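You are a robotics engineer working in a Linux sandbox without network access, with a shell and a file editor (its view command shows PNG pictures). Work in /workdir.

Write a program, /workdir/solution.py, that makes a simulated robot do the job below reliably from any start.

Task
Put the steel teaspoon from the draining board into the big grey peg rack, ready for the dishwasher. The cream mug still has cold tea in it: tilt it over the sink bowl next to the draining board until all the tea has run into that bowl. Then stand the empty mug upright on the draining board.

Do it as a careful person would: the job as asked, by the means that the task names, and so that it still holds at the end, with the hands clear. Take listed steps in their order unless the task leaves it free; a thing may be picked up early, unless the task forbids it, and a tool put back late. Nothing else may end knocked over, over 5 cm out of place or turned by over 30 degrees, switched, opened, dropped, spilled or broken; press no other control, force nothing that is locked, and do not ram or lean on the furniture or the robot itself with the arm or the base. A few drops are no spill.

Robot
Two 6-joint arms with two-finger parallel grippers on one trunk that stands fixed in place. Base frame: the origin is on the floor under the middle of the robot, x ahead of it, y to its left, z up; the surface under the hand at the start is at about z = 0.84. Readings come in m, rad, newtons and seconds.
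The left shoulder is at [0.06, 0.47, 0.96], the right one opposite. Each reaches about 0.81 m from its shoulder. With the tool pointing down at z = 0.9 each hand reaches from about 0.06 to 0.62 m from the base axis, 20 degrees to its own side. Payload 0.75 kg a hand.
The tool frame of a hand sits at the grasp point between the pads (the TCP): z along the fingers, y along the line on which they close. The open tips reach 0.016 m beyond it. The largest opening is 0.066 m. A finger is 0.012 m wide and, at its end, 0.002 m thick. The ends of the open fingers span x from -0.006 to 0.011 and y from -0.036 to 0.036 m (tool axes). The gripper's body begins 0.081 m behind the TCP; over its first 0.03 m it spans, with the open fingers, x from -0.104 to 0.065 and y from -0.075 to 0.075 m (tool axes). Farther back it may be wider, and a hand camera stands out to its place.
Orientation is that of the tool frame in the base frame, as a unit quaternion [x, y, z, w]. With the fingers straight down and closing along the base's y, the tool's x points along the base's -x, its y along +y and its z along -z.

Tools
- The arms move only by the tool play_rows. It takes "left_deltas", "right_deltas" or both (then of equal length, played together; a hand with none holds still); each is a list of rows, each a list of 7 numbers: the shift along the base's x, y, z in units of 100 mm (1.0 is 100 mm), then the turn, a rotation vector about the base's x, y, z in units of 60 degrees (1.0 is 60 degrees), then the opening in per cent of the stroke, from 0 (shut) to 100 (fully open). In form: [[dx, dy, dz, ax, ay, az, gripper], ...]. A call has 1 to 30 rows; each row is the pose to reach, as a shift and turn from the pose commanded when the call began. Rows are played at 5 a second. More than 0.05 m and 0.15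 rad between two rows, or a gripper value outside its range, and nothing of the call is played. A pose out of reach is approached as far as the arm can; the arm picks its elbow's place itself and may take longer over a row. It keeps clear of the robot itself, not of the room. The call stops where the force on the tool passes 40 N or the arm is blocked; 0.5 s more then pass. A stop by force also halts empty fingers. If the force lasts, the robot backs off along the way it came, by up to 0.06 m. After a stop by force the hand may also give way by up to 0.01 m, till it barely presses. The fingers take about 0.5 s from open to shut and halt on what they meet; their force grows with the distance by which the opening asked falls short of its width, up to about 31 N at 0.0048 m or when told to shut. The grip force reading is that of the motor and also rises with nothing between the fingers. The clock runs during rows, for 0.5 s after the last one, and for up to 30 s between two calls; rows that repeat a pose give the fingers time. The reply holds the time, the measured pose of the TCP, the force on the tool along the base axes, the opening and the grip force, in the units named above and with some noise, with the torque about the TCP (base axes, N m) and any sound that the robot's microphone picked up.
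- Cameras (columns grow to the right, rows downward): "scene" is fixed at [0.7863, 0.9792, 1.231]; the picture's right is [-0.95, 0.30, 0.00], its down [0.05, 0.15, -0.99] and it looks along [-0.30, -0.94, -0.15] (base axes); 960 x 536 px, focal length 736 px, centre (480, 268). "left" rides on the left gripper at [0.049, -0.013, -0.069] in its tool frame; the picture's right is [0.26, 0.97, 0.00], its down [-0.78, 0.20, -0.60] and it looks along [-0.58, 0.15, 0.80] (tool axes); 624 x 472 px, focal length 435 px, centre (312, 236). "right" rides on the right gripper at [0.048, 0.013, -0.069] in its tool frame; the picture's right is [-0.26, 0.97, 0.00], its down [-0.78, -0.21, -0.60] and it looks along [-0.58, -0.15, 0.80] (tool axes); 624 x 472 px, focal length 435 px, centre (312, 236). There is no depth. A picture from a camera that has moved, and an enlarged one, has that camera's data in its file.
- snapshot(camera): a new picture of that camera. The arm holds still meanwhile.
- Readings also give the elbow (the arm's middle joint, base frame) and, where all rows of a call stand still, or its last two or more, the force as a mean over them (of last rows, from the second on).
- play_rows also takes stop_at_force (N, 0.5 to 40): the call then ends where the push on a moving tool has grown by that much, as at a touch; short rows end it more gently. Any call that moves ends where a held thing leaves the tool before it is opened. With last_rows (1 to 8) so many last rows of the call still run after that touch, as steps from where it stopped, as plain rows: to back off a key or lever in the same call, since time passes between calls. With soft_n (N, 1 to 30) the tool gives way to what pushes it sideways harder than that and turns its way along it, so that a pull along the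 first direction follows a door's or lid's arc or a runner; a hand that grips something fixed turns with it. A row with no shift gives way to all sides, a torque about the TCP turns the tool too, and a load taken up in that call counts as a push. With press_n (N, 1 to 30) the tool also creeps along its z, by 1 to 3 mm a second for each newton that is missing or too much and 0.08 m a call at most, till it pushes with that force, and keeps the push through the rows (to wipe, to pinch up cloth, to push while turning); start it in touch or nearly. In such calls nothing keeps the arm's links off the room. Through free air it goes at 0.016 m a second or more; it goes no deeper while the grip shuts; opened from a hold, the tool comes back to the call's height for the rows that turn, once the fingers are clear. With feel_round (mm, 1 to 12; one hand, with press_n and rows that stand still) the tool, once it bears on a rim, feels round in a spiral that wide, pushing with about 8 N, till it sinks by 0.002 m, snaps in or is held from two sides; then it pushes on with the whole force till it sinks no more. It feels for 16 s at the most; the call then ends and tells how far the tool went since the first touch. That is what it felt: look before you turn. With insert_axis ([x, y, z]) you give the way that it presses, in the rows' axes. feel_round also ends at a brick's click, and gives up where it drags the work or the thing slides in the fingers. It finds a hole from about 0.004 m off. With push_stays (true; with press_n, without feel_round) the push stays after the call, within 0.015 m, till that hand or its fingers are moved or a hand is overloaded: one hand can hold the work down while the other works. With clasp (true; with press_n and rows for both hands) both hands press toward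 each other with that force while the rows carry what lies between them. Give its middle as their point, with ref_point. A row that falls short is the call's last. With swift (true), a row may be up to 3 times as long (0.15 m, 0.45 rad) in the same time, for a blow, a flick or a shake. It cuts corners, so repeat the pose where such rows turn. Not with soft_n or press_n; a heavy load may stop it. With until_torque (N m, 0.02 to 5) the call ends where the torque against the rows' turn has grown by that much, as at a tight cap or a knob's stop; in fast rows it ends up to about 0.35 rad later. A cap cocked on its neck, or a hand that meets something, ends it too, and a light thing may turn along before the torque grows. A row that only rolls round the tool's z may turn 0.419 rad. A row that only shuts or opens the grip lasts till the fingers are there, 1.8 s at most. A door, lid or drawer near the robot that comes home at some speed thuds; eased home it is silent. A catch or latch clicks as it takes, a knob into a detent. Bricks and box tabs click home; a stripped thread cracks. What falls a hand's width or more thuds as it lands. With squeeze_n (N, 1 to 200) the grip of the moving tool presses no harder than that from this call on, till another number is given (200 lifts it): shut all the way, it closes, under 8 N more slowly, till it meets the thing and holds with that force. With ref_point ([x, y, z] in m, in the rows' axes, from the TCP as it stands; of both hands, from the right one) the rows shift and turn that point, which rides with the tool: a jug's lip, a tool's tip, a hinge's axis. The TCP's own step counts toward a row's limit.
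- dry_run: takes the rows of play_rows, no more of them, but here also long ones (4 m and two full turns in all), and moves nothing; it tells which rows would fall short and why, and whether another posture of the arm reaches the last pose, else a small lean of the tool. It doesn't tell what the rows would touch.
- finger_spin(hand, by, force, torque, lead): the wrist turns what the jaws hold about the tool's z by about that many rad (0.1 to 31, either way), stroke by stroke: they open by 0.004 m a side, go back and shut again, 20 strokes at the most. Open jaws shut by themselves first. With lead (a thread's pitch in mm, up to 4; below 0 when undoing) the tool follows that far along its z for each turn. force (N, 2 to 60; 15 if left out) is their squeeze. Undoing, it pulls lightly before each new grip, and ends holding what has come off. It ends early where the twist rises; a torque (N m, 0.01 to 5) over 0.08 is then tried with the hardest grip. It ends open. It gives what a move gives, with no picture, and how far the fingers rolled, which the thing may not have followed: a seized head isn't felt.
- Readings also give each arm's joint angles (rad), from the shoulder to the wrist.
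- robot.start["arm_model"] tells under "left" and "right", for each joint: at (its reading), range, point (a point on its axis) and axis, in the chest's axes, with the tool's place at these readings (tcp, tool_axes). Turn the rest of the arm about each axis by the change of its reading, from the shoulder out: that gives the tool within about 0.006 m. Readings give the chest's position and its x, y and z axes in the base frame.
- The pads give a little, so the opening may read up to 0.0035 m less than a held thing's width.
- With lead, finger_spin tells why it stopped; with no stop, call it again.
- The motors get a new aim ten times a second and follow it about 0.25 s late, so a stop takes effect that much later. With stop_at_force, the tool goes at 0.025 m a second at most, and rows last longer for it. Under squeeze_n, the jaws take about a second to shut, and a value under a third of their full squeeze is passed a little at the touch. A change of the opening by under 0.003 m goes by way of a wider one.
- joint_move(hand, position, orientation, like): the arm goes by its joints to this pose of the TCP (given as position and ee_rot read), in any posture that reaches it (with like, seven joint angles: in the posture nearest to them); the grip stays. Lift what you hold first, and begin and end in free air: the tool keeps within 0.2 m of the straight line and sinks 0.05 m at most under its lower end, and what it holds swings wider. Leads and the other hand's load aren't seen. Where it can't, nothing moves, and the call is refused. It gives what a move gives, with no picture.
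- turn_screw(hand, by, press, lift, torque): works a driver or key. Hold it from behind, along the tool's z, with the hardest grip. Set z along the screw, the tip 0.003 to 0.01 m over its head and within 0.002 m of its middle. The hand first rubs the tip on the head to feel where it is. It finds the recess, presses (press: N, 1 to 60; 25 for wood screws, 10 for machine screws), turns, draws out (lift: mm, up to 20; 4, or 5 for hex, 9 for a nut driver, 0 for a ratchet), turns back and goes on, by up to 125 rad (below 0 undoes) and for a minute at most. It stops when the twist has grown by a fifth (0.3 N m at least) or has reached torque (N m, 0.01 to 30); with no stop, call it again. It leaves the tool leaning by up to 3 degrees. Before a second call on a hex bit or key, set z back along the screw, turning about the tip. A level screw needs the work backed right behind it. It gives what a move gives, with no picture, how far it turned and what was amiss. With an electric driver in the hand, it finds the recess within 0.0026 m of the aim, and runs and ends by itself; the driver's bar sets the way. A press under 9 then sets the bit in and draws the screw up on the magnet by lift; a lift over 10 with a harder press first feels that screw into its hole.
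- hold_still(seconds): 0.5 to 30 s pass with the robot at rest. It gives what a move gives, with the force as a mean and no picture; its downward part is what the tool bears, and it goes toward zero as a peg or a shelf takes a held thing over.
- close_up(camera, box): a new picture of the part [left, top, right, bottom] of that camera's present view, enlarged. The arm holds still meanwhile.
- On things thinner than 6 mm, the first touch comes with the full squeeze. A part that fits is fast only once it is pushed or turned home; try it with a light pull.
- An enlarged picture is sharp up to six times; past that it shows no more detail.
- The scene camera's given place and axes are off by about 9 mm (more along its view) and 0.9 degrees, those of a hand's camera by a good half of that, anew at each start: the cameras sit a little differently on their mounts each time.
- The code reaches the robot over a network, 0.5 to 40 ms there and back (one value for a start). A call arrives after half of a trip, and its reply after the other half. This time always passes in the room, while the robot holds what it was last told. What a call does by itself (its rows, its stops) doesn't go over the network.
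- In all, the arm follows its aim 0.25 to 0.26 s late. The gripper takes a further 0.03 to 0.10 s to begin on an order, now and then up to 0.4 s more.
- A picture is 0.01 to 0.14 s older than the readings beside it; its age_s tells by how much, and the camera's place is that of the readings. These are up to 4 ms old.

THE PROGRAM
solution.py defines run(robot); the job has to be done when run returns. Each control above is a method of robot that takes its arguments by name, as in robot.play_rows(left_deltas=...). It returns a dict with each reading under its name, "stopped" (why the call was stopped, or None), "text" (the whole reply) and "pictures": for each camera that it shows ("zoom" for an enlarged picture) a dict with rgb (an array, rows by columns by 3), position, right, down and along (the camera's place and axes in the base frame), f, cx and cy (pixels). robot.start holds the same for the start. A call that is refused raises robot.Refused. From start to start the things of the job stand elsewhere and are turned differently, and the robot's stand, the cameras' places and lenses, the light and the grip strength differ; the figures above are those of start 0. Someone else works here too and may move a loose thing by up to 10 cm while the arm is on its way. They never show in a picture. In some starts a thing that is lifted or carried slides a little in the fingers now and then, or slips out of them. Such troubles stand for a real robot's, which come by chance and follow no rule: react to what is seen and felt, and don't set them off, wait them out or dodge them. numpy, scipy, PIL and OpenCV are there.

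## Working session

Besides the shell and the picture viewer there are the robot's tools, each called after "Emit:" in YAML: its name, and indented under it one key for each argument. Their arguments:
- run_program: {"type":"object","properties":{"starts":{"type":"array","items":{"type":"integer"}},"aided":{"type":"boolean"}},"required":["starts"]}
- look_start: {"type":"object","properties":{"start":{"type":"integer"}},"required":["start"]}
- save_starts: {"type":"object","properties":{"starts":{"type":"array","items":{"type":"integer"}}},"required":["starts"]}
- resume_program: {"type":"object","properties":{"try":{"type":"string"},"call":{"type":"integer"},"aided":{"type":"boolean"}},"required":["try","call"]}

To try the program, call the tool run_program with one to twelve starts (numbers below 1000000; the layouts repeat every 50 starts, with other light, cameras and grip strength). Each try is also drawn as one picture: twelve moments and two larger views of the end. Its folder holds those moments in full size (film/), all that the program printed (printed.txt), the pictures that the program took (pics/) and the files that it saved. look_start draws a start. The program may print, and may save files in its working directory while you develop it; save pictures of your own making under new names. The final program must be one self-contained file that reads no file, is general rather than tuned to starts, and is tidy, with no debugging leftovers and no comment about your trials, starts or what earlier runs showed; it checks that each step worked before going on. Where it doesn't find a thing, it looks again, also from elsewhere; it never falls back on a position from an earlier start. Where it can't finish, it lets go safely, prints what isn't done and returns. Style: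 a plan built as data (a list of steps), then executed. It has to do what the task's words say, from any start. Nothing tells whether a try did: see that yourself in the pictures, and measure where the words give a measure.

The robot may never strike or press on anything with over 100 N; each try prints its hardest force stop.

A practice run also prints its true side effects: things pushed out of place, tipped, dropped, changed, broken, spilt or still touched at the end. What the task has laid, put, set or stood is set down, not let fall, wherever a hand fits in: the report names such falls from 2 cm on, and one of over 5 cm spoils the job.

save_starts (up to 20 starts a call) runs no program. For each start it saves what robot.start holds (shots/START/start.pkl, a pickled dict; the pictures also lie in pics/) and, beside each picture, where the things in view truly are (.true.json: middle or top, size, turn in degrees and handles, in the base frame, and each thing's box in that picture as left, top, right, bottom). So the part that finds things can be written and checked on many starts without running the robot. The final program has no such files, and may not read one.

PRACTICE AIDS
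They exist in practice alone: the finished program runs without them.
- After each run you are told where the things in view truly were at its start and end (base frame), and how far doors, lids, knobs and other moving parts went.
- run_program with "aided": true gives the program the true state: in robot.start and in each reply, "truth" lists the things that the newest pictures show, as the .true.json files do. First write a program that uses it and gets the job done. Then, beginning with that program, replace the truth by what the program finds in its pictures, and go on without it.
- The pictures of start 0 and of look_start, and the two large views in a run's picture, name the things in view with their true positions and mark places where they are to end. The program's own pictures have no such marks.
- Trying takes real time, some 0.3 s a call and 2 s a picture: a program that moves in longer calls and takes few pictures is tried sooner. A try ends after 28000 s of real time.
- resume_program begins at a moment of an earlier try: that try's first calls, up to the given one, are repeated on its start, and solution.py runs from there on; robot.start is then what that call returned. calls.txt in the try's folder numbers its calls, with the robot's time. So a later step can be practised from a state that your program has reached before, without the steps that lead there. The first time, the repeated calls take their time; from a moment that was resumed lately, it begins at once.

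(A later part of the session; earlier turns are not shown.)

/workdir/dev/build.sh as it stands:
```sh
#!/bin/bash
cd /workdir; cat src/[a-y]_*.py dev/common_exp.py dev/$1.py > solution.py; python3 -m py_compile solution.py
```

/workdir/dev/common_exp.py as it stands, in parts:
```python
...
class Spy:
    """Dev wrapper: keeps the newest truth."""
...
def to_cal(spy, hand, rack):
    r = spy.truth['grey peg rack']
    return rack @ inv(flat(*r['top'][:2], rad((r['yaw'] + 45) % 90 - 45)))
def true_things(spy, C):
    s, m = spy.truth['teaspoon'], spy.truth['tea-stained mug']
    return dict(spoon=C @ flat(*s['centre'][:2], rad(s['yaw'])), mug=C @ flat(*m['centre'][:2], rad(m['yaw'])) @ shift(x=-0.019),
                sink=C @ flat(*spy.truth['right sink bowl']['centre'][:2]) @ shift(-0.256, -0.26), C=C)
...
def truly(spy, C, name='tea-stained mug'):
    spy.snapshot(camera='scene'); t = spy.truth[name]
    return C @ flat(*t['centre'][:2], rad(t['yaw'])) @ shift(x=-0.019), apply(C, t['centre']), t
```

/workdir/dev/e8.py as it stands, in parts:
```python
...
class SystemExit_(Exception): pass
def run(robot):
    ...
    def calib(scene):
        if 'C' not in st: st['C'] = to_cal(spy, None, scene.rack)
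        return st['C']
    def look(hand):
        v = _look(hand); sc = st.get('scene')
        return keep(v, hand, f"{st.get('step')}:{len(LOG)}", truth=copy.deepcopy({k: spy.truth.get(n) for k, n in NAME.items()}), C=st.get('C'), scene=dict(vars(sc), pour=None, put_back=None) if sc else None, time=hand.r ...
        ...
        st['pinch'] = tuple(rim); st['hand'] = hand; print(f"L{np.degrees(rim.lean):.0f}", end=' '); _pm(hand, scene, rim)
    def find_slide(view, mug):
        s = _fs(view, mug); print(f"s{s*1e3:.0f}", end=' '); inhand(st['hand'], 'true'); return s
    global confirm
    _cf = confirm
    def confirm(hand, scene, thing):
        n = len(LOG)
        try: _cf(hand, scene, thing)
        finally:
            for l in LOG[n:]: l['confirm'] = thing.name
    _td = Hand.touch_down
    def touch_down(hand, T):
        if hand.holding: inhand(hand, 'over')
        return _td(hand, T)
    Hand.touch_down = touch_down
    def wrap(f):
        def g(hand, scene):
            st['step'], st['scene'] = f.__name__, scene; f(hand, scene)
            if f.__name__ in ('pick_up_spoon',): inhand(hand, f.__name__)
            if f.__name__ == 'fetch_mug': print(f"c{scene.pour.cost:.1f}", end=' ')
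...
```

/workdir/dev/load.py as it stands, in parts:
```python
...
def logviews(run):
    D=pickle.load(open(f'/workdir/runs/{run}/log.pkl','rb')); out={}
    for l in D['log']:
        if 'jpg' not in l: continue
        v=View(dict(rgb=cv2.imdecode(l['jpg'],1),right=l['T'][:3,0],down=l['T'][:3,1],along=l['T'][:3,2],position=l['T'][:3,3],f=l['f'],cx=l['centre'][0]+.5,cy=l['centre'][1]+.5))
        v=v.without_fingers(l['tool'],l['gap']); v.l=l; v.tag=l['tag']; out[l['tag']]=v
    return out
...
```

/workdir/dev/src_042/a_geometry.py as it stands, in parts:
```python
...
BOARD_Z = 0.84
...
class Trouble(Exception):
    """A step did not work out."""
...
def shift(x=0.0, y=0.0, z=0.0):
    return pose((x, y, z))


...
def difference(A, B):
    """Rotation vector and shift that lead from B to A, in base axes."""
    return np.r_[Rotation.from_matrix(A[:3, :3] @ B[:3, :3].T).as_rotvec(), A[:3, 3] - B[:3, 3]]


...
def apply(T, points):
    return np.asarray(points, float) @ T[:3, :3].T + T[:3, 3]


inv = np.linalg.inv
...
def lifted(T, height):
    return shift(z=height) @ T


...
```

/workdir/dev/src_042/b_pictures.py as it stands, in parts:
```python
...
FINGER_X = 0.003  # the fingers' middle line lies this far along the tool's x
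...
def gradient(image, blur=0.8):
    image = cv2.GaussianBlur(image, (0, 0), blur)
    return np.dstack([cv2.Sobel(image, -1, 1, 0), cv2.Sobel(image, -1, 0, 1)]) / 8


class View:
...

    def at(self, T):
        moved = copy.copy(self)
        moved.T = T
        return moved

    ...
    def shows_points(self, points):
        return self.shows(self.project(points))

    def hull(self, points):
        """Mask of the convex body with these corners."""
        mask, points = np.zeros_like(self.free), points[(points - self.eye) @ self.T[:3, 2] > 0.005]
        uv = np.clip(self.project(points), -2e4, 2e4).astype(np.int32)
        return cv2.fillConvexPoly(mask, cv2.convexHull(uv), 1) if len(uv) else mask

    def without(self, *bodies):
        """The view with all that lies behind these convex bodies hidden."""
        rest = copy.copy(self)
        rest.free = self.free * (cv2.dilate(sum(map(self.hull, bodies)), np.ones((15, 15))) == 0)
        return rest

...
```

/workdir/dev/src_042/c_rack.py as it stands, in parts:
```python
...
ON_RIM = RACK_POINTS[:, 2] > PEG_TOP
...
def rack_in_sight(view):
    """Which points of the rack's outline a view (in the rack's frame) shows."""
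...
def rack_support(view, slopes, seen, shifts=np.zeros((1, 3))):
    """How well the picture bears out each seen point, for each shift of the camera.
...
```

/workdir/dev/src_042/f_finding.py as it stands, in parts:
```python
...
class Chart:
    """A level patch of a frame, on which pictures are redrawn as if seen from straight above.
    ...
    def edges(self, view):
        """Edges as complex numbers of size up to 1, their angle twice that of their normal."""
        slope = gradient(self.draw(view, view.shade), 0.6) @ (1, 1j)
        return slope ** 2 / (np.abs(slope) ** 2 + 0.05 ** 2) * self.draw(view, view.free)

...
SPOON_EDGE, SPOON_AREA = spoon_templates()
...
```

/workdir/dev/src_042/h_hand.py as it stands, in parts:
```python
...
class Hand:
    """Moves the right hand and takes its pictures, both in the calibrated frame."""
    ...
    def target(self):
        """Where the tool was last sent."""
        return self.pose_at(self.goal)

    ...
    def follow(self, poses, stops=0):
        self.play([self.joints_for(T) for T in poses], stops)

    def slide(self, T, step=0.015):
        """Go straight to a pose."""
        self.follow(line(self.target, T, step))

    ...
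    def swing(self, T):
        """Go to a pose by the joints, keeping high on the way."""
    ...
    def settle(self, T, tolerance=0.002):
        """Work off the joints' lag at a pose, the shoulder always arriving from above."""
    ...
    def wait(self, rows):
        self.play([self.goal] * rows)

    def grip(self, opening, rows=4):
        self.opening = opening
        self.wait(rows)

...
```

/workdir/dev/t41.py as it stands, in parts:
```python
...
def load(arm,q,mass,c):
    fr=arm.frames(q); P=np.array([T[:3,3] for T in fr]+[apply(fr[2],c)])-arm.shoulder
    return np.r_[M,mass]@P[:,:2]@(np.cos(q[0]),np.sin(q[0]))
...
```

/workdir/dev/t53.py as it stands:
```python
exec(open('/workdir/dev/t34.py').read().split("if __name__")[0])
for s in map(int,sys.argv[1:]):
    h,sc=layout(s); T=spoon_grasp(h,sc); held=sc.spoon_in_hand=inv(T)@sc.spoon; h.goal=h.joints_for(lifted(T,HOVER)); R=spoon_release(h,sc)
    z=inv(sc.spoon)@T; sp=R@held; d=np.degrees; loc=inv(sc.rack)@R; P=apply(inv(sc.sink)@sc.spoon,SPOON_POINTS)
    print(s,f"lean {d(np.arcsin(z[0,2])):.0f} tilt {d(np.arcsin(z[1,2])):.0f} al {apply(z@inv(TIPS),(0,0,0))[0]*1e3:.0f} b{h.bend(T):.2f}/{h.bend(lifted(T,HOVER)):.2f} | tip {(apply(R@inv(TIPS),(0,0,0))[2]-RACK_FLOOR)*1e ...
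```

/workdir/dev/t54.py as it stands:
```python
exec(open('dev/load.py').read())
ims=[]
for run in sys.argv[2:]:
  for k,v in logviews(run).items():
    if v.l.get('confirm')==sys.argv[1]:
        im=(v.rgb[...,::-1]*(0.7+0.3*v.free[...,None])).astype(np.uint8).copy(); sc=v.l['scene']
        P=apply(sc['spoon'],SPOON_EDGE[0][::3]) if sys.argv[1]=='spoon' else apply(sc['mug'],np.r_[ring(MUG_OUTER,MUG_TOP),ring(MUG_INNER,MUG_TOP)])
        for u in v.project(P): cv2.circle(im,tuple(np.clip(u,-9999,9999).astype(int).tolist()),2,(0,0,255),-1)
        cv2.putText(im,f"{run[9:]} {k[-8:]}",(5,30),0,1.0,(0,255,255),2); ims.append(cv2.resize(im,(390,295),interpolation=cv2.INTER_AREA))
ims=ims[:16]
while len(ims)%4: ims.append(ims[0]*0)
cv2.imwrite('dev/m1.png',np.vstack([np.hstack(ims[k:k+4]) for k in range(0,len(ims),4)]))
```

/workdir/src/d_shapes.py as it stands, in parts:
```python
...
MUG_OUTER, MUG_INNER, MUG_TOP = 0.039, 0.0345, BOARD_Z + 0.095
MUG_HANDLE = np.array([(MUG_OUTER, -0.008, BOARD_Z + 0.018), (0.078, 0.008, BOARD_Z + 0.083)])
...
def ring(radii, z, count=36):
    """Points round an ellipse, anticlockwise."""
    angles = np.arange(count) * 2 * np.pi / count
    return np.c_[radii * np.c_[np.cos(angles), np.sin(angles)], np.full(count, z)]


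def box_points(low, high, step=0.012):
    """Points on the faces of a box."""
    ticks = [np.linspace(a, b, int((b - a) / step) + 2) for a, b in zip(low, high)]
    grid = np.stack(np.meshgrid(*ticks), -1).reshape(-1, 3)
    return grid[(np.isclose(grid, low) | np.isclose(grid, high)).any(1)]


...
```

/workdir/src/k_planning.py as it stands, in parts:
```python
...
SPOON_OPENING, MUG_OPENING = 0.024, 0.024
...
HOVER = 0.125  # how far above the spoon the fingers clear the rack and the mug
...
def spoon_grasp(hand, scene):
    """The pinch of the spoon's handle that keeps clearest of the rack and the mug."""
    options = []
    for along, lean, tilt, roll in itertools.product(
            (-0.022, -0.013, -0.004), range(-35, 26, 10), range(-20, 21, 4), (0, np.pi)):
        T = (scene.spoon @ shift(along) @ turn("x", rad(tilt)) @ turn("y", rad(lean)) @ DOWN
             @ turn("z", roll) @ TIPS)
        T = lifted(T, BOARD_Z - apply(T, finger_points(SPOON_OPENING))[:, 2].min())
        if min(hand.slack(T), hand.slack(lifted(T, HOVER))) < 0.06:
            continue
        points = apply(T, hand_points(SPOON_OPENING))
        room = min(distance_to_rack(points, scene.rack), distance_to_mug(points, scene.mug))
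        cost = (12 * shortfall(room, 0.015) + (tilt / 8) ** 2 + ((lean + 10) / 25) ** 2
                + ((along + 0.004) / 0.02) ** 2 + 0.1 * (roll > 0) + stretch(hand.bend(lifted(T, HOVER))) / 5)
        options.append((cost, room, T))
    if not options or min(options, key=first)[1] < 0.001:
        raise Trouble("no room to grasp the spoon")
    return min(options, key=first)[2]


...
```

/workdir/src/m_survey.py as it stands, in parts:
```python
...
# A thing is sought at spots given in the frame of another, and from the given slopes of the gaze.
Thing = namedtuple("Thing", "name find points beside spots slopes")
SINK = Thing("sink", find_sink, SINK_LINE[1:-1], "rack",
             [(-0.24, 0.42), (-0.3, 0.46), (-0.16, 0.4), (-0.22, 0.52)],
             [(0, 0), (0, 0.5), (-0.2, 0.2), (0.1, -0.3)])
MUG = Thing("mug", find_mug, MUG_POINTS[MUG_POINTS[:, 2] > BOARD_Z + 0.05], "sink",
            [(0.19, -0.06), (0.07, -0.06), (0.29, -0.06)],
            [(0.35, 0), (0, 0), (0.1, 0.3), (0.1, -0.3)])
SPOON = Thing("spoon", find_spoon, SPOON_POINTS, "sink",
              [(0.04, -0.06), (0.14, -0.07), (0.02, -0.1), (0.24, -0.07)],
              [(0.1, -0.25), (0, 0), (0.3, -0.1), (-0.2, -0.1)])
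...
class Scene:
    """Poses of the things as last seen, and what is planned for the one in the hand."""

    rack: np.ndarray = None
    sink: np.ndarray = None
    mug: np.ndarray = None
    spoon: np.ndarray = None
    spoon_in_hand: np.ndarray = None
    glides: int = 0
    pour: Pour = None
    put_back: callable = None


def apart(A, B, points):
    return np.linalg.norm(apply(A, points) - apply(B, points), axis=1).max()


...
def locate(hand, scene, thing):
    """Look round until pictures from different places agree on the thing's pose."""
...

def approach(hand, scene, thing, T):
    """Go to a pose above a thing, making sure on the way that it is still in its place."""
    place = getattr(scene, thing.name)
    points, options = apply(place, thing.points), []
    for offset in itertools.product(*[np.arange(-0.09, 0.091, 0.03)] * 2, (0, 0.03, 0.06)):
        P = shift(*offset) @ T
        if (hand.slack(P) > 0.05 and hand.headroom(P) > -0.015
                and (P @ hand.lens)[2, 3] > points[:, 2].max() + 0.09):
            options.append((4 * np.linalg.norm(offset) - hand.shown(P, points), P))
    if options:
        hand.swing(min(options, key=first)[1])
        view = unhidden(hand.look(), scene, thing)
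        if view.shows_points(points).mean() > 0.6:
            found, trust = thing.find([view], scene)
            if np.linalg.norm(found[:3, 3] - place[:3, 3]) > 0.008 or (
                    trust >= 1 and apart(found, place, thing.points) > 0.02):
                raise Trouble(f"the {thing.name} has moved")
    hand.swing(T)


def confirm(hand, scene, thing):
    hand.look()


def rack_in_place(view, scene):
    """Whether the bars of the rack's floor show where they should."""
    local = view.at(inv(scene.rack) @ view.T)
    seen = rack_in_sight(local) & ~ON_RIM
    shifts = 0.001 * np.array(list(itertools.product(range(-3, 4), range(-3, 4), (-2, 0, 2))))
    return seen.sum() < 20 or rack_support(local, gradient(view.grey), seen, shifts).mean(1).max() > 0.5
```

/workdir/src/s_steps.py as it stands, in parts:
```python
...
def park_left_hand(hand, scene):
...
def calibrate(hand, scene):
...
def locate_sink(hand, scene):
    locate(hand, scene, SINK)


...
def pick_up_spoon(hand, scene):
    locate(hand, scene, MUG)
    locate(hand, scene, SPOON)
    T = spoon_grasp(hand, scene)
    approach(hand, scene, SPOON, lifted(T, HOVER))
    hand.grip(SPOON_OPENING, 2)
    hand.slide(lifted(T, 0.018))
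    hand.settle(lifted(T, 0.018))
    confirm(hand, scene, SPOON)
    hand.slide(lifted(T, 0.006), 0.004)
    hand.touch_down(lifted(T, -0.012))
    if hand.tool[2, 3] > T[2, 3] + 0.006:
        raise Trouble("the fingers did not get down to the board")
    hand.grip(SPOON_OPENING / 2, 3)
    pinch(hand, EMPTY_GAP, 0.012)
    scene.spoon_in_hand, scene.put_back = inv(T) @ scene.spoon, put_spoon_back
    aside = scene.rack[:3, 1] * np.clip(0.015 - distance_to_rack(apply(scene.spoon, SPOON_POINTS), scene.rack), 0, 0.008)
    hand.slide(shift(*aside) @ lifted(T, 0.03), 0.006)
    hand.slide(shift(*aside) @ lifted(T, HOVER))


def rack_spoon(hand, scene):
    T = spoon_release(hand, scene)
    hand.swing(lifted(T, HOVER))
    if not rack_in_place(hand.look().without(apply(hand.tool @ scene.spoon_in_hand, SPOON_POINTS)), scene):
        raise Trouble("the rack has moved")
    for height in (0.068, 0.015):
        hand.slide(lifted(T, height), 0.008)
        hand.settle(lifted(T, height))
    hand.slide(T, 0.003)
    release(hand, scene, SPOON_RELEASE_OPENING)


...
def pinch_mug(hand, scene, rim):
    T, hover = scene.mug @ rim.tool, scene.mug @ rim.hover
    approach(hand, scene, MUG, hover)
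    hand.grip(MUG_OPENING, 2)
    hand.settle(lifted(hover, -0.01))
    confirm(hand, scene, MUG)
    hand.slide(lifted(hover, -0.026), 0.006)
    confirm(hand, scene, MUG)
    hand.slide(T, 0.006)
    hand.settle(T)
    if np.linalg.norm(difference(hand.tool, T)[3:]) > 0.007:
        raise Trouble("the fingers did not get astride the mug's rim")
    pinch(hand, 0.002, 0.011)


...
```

View /workdir/dev/m1.png

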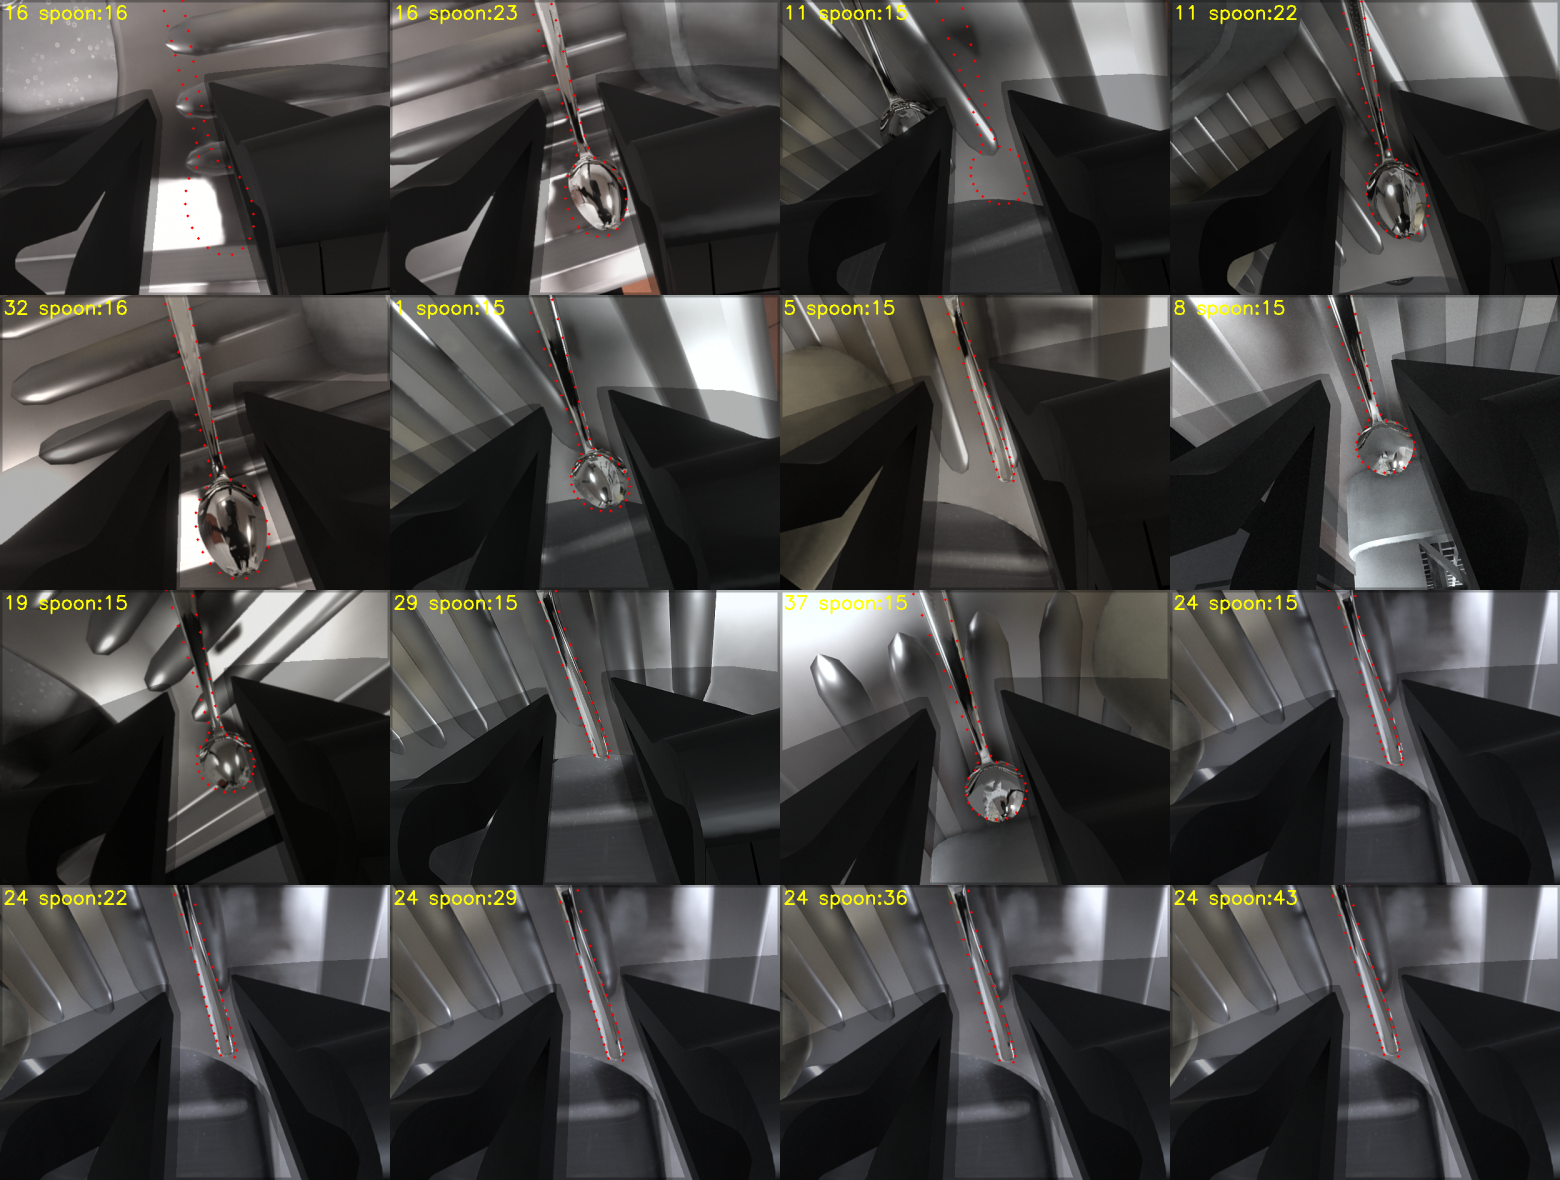

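```bash
cd /workdir; sed -n 30,56p runs/047_start24/calls.txt | tr '\n' ';'; cat > dev/e17.py <<'EOF'
def run(robot):
    spy = Spy(robot); hand = Hand(spy); scene = Scene()
    park_left_hand(hand, scene); calibrate(hand, scene); C = to_cal(spy, hand, scene.rack); locate_sink(hand, scene)
    tt = true_things(spy, C); scene.mug = tt['mug']; locate(hand, scene, SPOON)
    T = spoon_grasp(hand, scene)
    def say(tag):
        tips = apply(inv(scene.sink) @ hand.tool, [(FINGER_X, s * hand.gap / 2, 0.016) for s in (-1, 1)]) * 1e3 - (0, 0, 840)
        print(tag, f"cmd {(hand.target[2,3]-T[2,3])*1e3:.0f} gap {hand.gap*1e3:.1f} tips {tips.round(1).tolist()} F {hand.reply['right_contact_force']} gf {hand.reply['right_grip_force']}")
    hand.swing(lifted(T, HOVER)); hand.grip(SPOON_OPENING, 2); hand.slide(lifted(T, 0.018)); hand.settle(lifted(T, 0.018)); say('settled')
    hand.slide(lifted(T, 0.006), 0.004); say('6')
    hand.touch_down(lifted(T, -0.012)); say('down')
    hand.grip(SPOON_OPENING / 2, 3); say('half')
    for k in range(5):
        hand.slide(lifted(hand.target, 0.002)); hand.wait(2); say('up')
    hand.grip(0, 6); say('shut')
EOF
dev/build.sh e17
```

```text
30 62.5 s snapshot;31 64.4 s play_rows;32 64.4 s snapshot;33 71.7 s play_rows;34 71.7 s snapshot;35 74.2 s play_rows;36 75.3 s play_rows;37 77.4 s play_rows;38 78.9 s play_rows;39 80.4 s play_rows;40 80.4 s snapshot;41 81.8 s play_rows;42 82.5 s play_rows;43 83.2 s play_rows;44 83.9 s play_rows;45 84.6 s play_rows;46 85.3 s play_rows;47 91.2 s play_rows;48 97.7 s play_rows;49 99.4 s play_rows;50 103.9 s play_rows;51 105.3 s play_rows;52 108.7 s play_rows;53 108.7 s snapshot;54 111.1 s play_rows;55 111.1 s snapshot;56 112.3 s play_rows;
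```

Emit:
run_program:
  starts: [24,8]
  aided: true

```text
start 24: the program crashed; ended at 83 s after 48 calls; force stops 0; side effects: none; picture: runs/048_start24/film.png
truly, at the start (base frame, m): teaspoon middle [0.37, -0.025, 0.846], turned -90.0 degrees; grey peg rack top [0.584, -0.351, 0.852], turned -90.0 degrees; tea-stained mug middle [0.477, -0.018, 0.887], turned -172.0 degrees; right sink bowl middle [0.604, 0.289, 0.69], turned -90.0 degrees; draining board top [0.59, -0.3, 0.84], turned -90.0 degrees
truly, at the end (base frame, m): teaspoon middle [0.373, -0.025, 0.846], turned -96.0 degrees; tea-stained mug middle [0.477, -0.018, 0.887], turned -172.0 degrees; right sink bowl middle [0.604, 0.289, 0.69], turned -90.0 degrees; grey peg rack middle [0.584, -0.351, 0.891], turned -90.0 degrees
settled cmd 18 gap 23.9 tips [[33.1, -42.8, 19.4], [9.2, -43.2, 17.8]] F [0.8, 1.2, 5.4] gf 0.1
6 cmd 6 gap 23.9 tips [[33.0, -42.9, 8.6], [9.1, -43.3, 7.0]] F [1.6, 2.8, 4.9] gf 0.0
down cmd -9 gap 23.9 tips [[32.7, -43.5, -0.2], [8.8, -44.0, -1.8]] F [3.8, 5.3, 17.2] gf 0.1
half cmd -9 gap 19.0 tips [[29.0, -43.5, -0.2], [10.0, -43.9, -1.5]] F [-0.7, -0.5, 15.8] gf 23.6
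up cmd -7 gap 12.2 tips [[28.9, -38.7, 5.3], [16.8, -38.9, 4.3]] F [1.6, 3.7, -1.8] gf 0.1
up cmd -5 gap 12.2 tips [[29.1, -38.4, 5.8], [16.9, -38.7, 4.8]] F [0.3, 1.2, -3.8] gf 0.1
up cmd -3 gap 12.2 tips [[29.2, -38.6, 6.5], [17.0, -38.9, 5.5]] F [2.7, 4.6, -4.9] gf 0.0
up cmd -1 gap 12.2 tips [[28.8, -39.4, 7.3], [16.7, -39.6, 6.4]] F [-2.0, -3.2, -6.7] gf 0.0
up cmd 1 gap 12.2 tips [[29.0, -39.2, 9.1], [16.8, -39.4, 8.2]] F [-0.9, -1.2, -6.3] gf 0.1
Traceback (most recent call last):
  File "solution.py", line 1590, in run
    hand.grip(0, 6); say('shut')
    ~~~~~~~~~^^^^^^
  File "solution.py", line 872, in grip
    self.wait(rows)
    ~~~~~~~~~^^^^^^
  File "solution.py", line 868, in wait
    self.play([self.goal] * rows)
    ~~~~~~~~~^^^^^^^^^^^^^^^^^^^^
  File "solution.py", line 810, in play
    raise Slipped("the fingers are empty")
<run_path>.Slipped: the fingers are empty

start 8: the program ran to its end; ended at 85 s after 49 calls; force stops 0; side effects: teaspoon is still touched; picture: runs/048_start8/film.png
truly, at the start (base frame, m): teaspoon middle [0.32, -0.09, 0.846], turned -90.0 degrees; grey peg rack top [0.534, -0.416, 0.852], turned -90.0 degrees; tea-stained mug middle [0.527, -0.074, 0.887], turned 48.0 degrees; right sink bowl middle [0.554, 0.239, 0.69], turned -90.0 degrees; draining board top [0.54, -0.35, 0.84], turned -90.0 degrees; grey peg rack middle [0.534, -0.416, 0.891], turned -90.0 degrees
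truly, at the end (base frame, m): teaspoon middle [0.32, -0.089, 0.847], turned -88.0 degrees; tea-stained mug middle [0.527, -0.074, 0.887], turned 48.0 degrees; right sink bowl middle [0.554, 0.239, 0.69], turned -90.0 degrees; grey peg rack middle [0.534, -0.416, 0.891], turned -90.0 degrees
settled cmd 18 gap 24.0 tips [[2.0, -63.9, 19.5], [26.0, -64.1, 19.5]] F [0.0, -2.6, 3.8] gf 0.0
6 cmd 6 gap 24.0 tips [[2.1, -63.5, 8.6], [26.1, -63.6, 8.6]] F [1.4, 2.3, 5.0] gf 0.0
down cmd -7 gap 23.4 tips [[2.8, -63.6, 1.3], [26.2, -63.6, 1.3]] F [2.0, 4.4, 16.3] gf 0.1
half cmd -7 gap 12.9 tips [[8.8, -63.2, 1.1], [21.7, -63.3, 1.1]] F [1.8, 2.3, 15.7] gf 3.7
up cmd -5 gap 11.4 tips [[11.9, -59.2, 4.0], [23.3, -59.2, 4.1]] F [-2.3, -4.8, -2.9] gf 0.1
up cmd -3 gap 11.4 tips [[12.3, -58.7, 4.7], [23.7, -58.8, 4.8]] F [-0.4, -3.0, -4.1] gf 0.1
up cmd -1 gap 11.4 tips [[11.8, -59.3, 6.2], [23.2, -59.3, 6.3]] F [-2.4, -3.9, -6.0] gf 0.2
up cmd 1 gap 11.4 tips [[11.5, -59.9, 7.0], [22.9, -60.0, 7.1]] F [0.7, 1.3, -5.4] gf 0.1
up cmd 3 gap 11.4 tips [[11.0, -60.7, 7.4], [22.4, -60.7, 7.5]] F [1.9, 2.8, -5.0] gf 0.1
shut cmd 3 gap 5.4 tips [[14.3, -60.6, 8.3], [19.7, -60.6, 8.3]] F [1.1, 2.9, -0.3] gf 33.3
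```

```bash
cd /workdir; python3 dev/t54.py mug 047_start{16,29,11}
```

```text
(no output)
```

View /workdir/dev/m1.png

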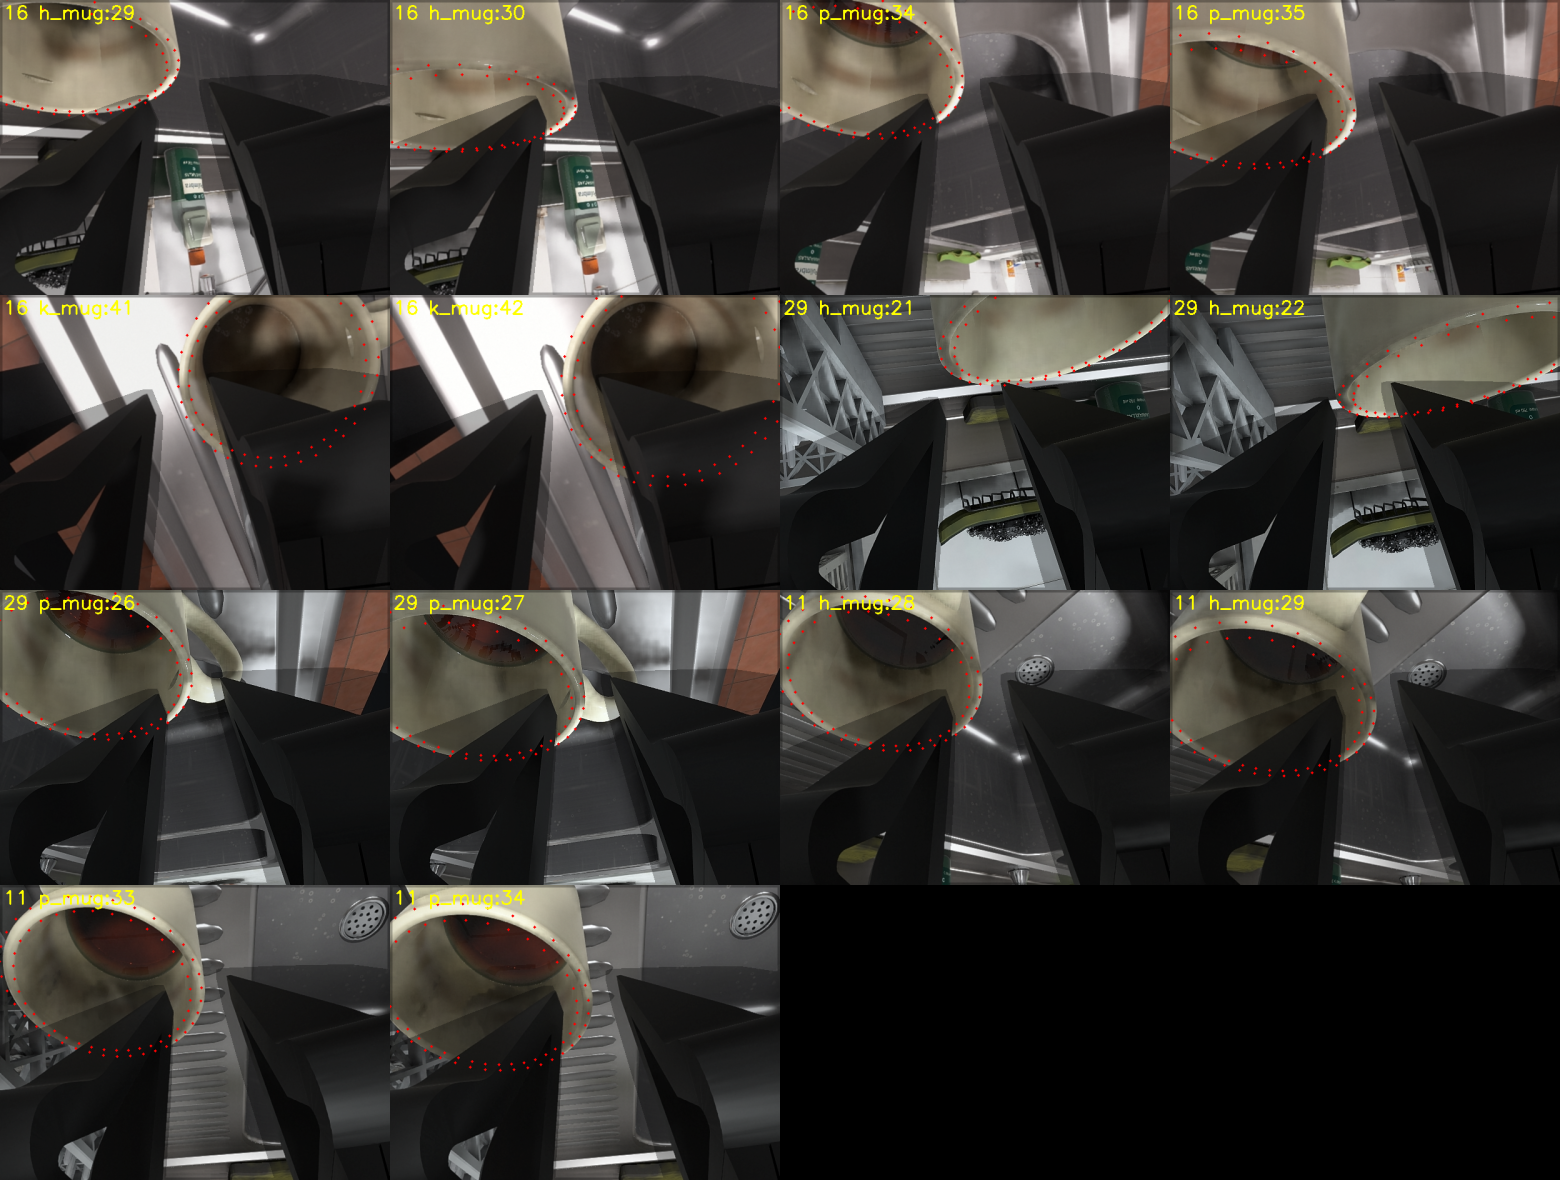

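```bash
cd /workdir; cat > dev/t55.py <<'EOF'
exec(open('dev/load.py').read())
def yellowness(view):
    r, g, b = cv2.GaussianBlur(view.rgb.astype(np.float32), (0, 0), 1).transpose(2, 0, 1)
    return (np.minimum(r, g) - b) / (g + 30)
def body(view, mug, d):
    return view.hull(apply(mug, np.r_[ring(MUG_OUTER + d, BOARD_Z), ring(MUG_OUTER + d, MUG_TOP + d)])) > 0
def mug_score(view, mug, y):
    a, b, c, d = (body(view, mug, d) for d in (-0.009, -0.002, 0.004, 0.011))
    free = view.without(apply(mug, box_points(*MUG_HANDLE) + (0.004,0,0))).free > 0
    i, o = y[b & ~a & (view.free>0)], y[d & ~c & free]
    if min(len(i), len(o)) < 300: return np.nan
    return np.percentile(i, 35) - np.percentile(o, 75)
def spoon_score(view, T):
    chart = Chart(T, (-0.09, -0.04), (0.09, 0.04), BOARD_Z + 0.007)
    clues = [(SPOON_EDGE, [chart.edges(view)])]
    sc = functools.partial(chart.match, [view], clues)
    B = max((T @ shift(0, y) for y in np.arange(-0.003, 0.0031, 0.001)), key=sc)
    return sc(B) / max(view.shows_points(apply(B, SPOON_EDGE[0])).mean(), 0.1)
rs = np.random.RandomState(0)
for run in sys.argv[2:]:
  out=[]
  for k,v in logviews(run).items():
    if v.l.get('confirm')!=sys.argv[1]: continue
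    T=v.l['scene'][sys.argv[1]]
    f=(lambda T,y=yellowness(v): mug_score(v,T,y)) if sys.argv[1]=='mug' else (lambda T: spoon_score(v,T))
    pos=[f(shift(*0.002*rs.randn(2))@T) for _ in range(6)]
    neg=[f(shift(r*np.cos(a),r*np.sin(a))@T) for r,a in zip(rs.uniform(0.02,0.1,24),rs.uniform(0,7,24))]
    out.append(f"{f(T):.2f}/{np.nanmin(pos):.2f}|{np.nanpercentile(neg,85):.2f}/{np.nanmax(neg):.2f}")
  print(run[4:],' '.join(out))
EOF
python3 dev/t55.py mug 047_start{16,11,32,1,5,8,19,29,37,24};python3 dev/t55.py spoon 047_start{16,11,32,1,5,8,19,29,37,24}
```

```text
start16 0.12/0.12|0.00/0.10 0.11/0.10|0.00/0.10 0.14/0.12|-0.01/0.03 0.10/0.08|0.00/0.08 0.12/0.11|-0.00/0.01 0.11/0.11|-0.00/0.03
start11 0.11/0.11|-0.00/0.10 0.11/0.10|-0.01/0.04 0.10/0.10|-0.01/0.02 0.10/0.10|-0.01/0.04
start32 0.11/0.09|0.00/0.02 0.11/0.10|-0.00/0.00 0.10/0.06|-0.02/-0.01 0.10/0.09|-0.01/0.00
start1 0.13/0.13|-0.00/0.12 0.13/0.12|-0.00/0.12 0.11/0.10|-0.01/-0.00 0.09/0.09|-0.02/0.02
start5 0.11/0.10|-0.01/0.10 0.10/0.09|-0.02/0.02
start8 0.14/0.06|-0.00/0.02 0.14/0.08|-0.00/0.08 0.09/0.08|-0.02/0.02 0.08/0.07|-0.02/0.08
start19 0.11/0.11|-0.01/0.00 0.11/0.10|0.00/0.01 0.09/0.09|-0.02/0.02 0.09/0.08|-0.01/0.00
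start29 0.11/0.10|0.01/0.02 0.05/0.05|-0.01/0.10 0.15/0.14|-0.01/0.05 0.13/0.12|-0.00/-0.00
start37 0.12/0.11|-0.03/-0.00 0.10/0.10|-0.02/0.03 0.11/0.10|-0.01/-0.00 0.10/0.08|-0.01/0.00
start24 0.16/0.15|-0.00/0.06 0.15/0.14|-0.01/0.02 0.13/0.12|-0.01/0.03 0.11/0.10|0.00/0.03
start16 -0.07/-0.08|0.02/0.09 0.43/0.36|0.17/0.26
start11 0.10/0.08|0.27/0.35 0.52/0.44|0.27/0.47
start32 0.51/0.47|0.06/0.21
start1 0.46/0.33|0.31/0.40
start5 0.61/0.35|0.36/0.60
start8 0.56/0.44|0.32/0.40
start19 0.36/0.20|0.05/0.08
start29 0.56/0.50|0.58/0.77
start37 0.59/0.45|0.23/0.32
start24 0.56/0.56|0.37/0.66 0.60/0.53|0.37/0.52 0.57/0.52|0.51/0.74 0.56/0.50|0.30/0.46 0.65/0.52|0.45/0.71 0.57/0.55|0.41/0.46
```

```bash
cd /workdir; python3 - <<'EOF'
def sub(f, a, b):
    s = open(f).read(); assert s.count(a) == 1, (f, a, s.count(a)); open(f, 'w').write(s.replace(a, b))
f = 'src/f_finding.py'
sub(f, '''        r, g, b = cv2.GaussianBlur(view.rgb.astype(np.float32), (0, 0), 1).transpose(2, 0, 1)
        yellow = (np.minimum(r, g) - b) / (g + 30)
''', '''        yellow, g = view.yellowness()
''')
sub('src/b_pictures.py', '''    def at(self, T):''', '''    def yellowness(self):
        """How yellow each pixel is, and how bright its green."""
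        r, g, b = cv2.GaussianBlur(self.rgb.astype(np.float32), (0, 0), 1).transpose(2, 0, 1)
        return (np.minimum(r, g) - b) / (g + 30), g

    def at(self, T):''')
sub(f, '''def find_slide(view, mug):''', '''def spoon_in_place(view, spoon):
    """Whether a close view shows edges along the spoon's outline."""
    chart = Chart(spoon, (-0.09, -0.04), (0.09, 0.04), BOARD_Z + 0.007)
    clues = [(SPOON_EDGE, [chart.edges(view)])]
    match = max(chart.match([view], clues, spoon @ shift(y=y)) for y in np.linspace(-0.004, 0.004, 9))
    return match >= 0.2 * view.shows_points(apply(spoon, SPOON_EDGE[0])).mean()


def mug_in_place(view, mug):
    """Whether a close view turns from cream to grey across the mug's outline."""
    a, b, c, d = (view.hull(apply(mug, np.r_[ring(MUG_OUTER + more, BOARD_Z), ring(MUG_OUTER + more, MUG_TOP + more)]))
                  for more in (-0.009, -0.002, 0.004, 0.011))
    yellow, free = view.yellowness()[0], view.without(apply(mug, box_points(*MUG_HANDLE))).free
    inside, outside = yellow[b * view.free > a], yellow[d * free > c]
    return min(len(inside), len(outside)) < 300 or np.percentile(inside, 35) > np.percentile(outside, 75) + 0.03


def rack_in_place(view, rack):
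    """Whether the bars of the rack's floor show where they should."""
    local = view.at(inv(rack) @ view.T)
    seen = rack_in_sight(local) & ~ON_RIM
    shifts = 0.001 * np.array(list(itertools.product(range(-3, 4), range(-3, 4), (-2, 0, 2))))
    return seen.sum() < 20 or rack_support(local, gradient(view.grey), seen, shifts).mean(1).max() > 0.5


def find_slide(view, mug):''')
m = 'src/m_survey.py'; s = open(m).read()
sub(m, s[s.index('def approach'):], '''def confirm(hand, scene, thing):
    """A last look before the fingers close in, unless the thing was doubted and found there again."""
    place = getattr(scene, thing.name)
    if scene.doubted is None or apart(place, scene.doubted, thing.points) > 0.01:
        if not thing.in_place(hand.look(), place):
            scene.doubted = place
            raise Trouble(f"the {thing.name} has moved")


''')
sub(m, '"name find points', '"name find in_place points')
sub(m, 'find_sink, SINK', 'find_sink, None, SINK')
sub(m, 'find_mug, MUG', 'find_mug, mug_in_place, MUG')
sub(m, 'find_spoon, SPOON', 'find_spoon, spoon_in_place, SPOON')
sub(m, '    glides: int = 0\n', '    doubted: np.ndarray = None\n    glides: int = 0\n')
t = 'src/s_steps.py'
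sub(t, 'rack_in_place(view, scene)', 'rack_in_place(view, scene.rack)')
sub(t, 'SPOON_POINTS)), scene):', 'SPOON_POINTS)), scene.rack):')
sub(t, 'approach(hand, scene, SPOON, lifted(T, HOVER))', 'hand.swing(lifted(T, HOVER))')
sub(t, 'approach(hand, scene, MUG, hover)', 'hand.swing(hover)')
sub(t, '''    hand.grip(SPOON_OPENING / 2, 3)
''', '''    for opening in (0.012, 0.007):
        hand.grip(opening, 3)
        if hand.gap > opening + 0.002:  # a fingertip has caught on an edge of the board
            hand.follow([lifted(T, 0.002)] * 3)
            hand.touch_down(lifted(T, -0.012))
''')
sub('src/k_planning.py', '((lean + 10) / 25) ** 2', '((lean + 17) / 20) ** 2')
sub('dev/e8.py', "    _td = Hand.touch_down\n", """    global release
    _rl = release
    def release(hand, scene, opening):
        if aided and st['step'] == 'rack_spoon' and hand.holding:
            t = truly(spy, calib(scene), 'teaspoon')[2]
            print(f"rel[{t['foot_top_z'][0]*1e3-852:.0f} c{t['centre'][2]*1e3-860:.0f} t{t['tilt']} e{','.join(f'{x:.0f}' for x in difference(hand.tool, hand.target)[3:]*1e3)}]", end=' ')
        _rl(hand, scene, opening)
    _td = Hand.touch_down
""")
EOF
grep -n "shown\|headroom" src/*.py | head -20; dev/build.sh e8; python3 dev/t53.py $(seq 0 39) | awk '{printf "%s:%s,%s,%s,f%s ", $1,$3,$5,$7,$13}'
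```

```text
src/h_hand.py:136:    def headroom(self, T):
src/h_hand.py:145:        ends = self.headroom(self.target), self.headroom(T)
src/h_hand.py:148:            raised = self.joints_for(lifted(self.pose_at(q), wanted - self.headroom(self.pose_at(q))))
src/h_hand.py:149:            if self.headroom(self.pose_at(q)) < wanted and self.arm.slack(raised) > 0:
src/h_hand.py:158:            if self.headroom(T) >= 0:
src/h_hand.py:192:    def shown(self, T, points):
src/h_hand.py:205:                lift = max(-self.headroom(T), 0)
src/h_hand.py:209:                    options.append((askew + 0.04 * way + 5 * lift - 2 * self.shown(T, points), T))
0:15,-4,-4,f12 1:5,-0,-4,f16 2:15,0,-4,f13 3:25,-0,-22,f19 4:5,8,-4,f14 5:5,12,-4,f13 6:5,-0,-4,f16 7:25,4,-4,f19 8:15,0,-4,f13 9:5,16,-4,f12 10:5,0,-4,f16 11:5,-0,-4,f16 12:15,-4,-4,f12 13:15,0,-4,f13 14:5,-0,-4,f16 15:5,0,-4,f16 16:-15,-8,-4,f18 17:-5,12,-4,f16 18:-5,-0,-4,f18 19:5,-0,-4,f16 20:15,0,-4,f13 21:5,0,-4,f16 22:25,-0,-13,f19 23:5,8,-4,f14 24:-5,4,-13,f18 25:-5,-8,-4,f17 26:15,0,-4,f13 27:5,0,-4,f16 28:15,4,-4,f12 29:-5,4,-13,f18 30:15,-8,-4,f11 31:15,8,-4,f11 32:-5,12,-4,f16 33:15,0,-4,f13 34:15,12,-4,f11 35:-15,4,-13,f21 36:15,4,-4,f12 37:15,8,-22,f11 38:5,12,-4,f13 39:15,8,-22,f11 
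```

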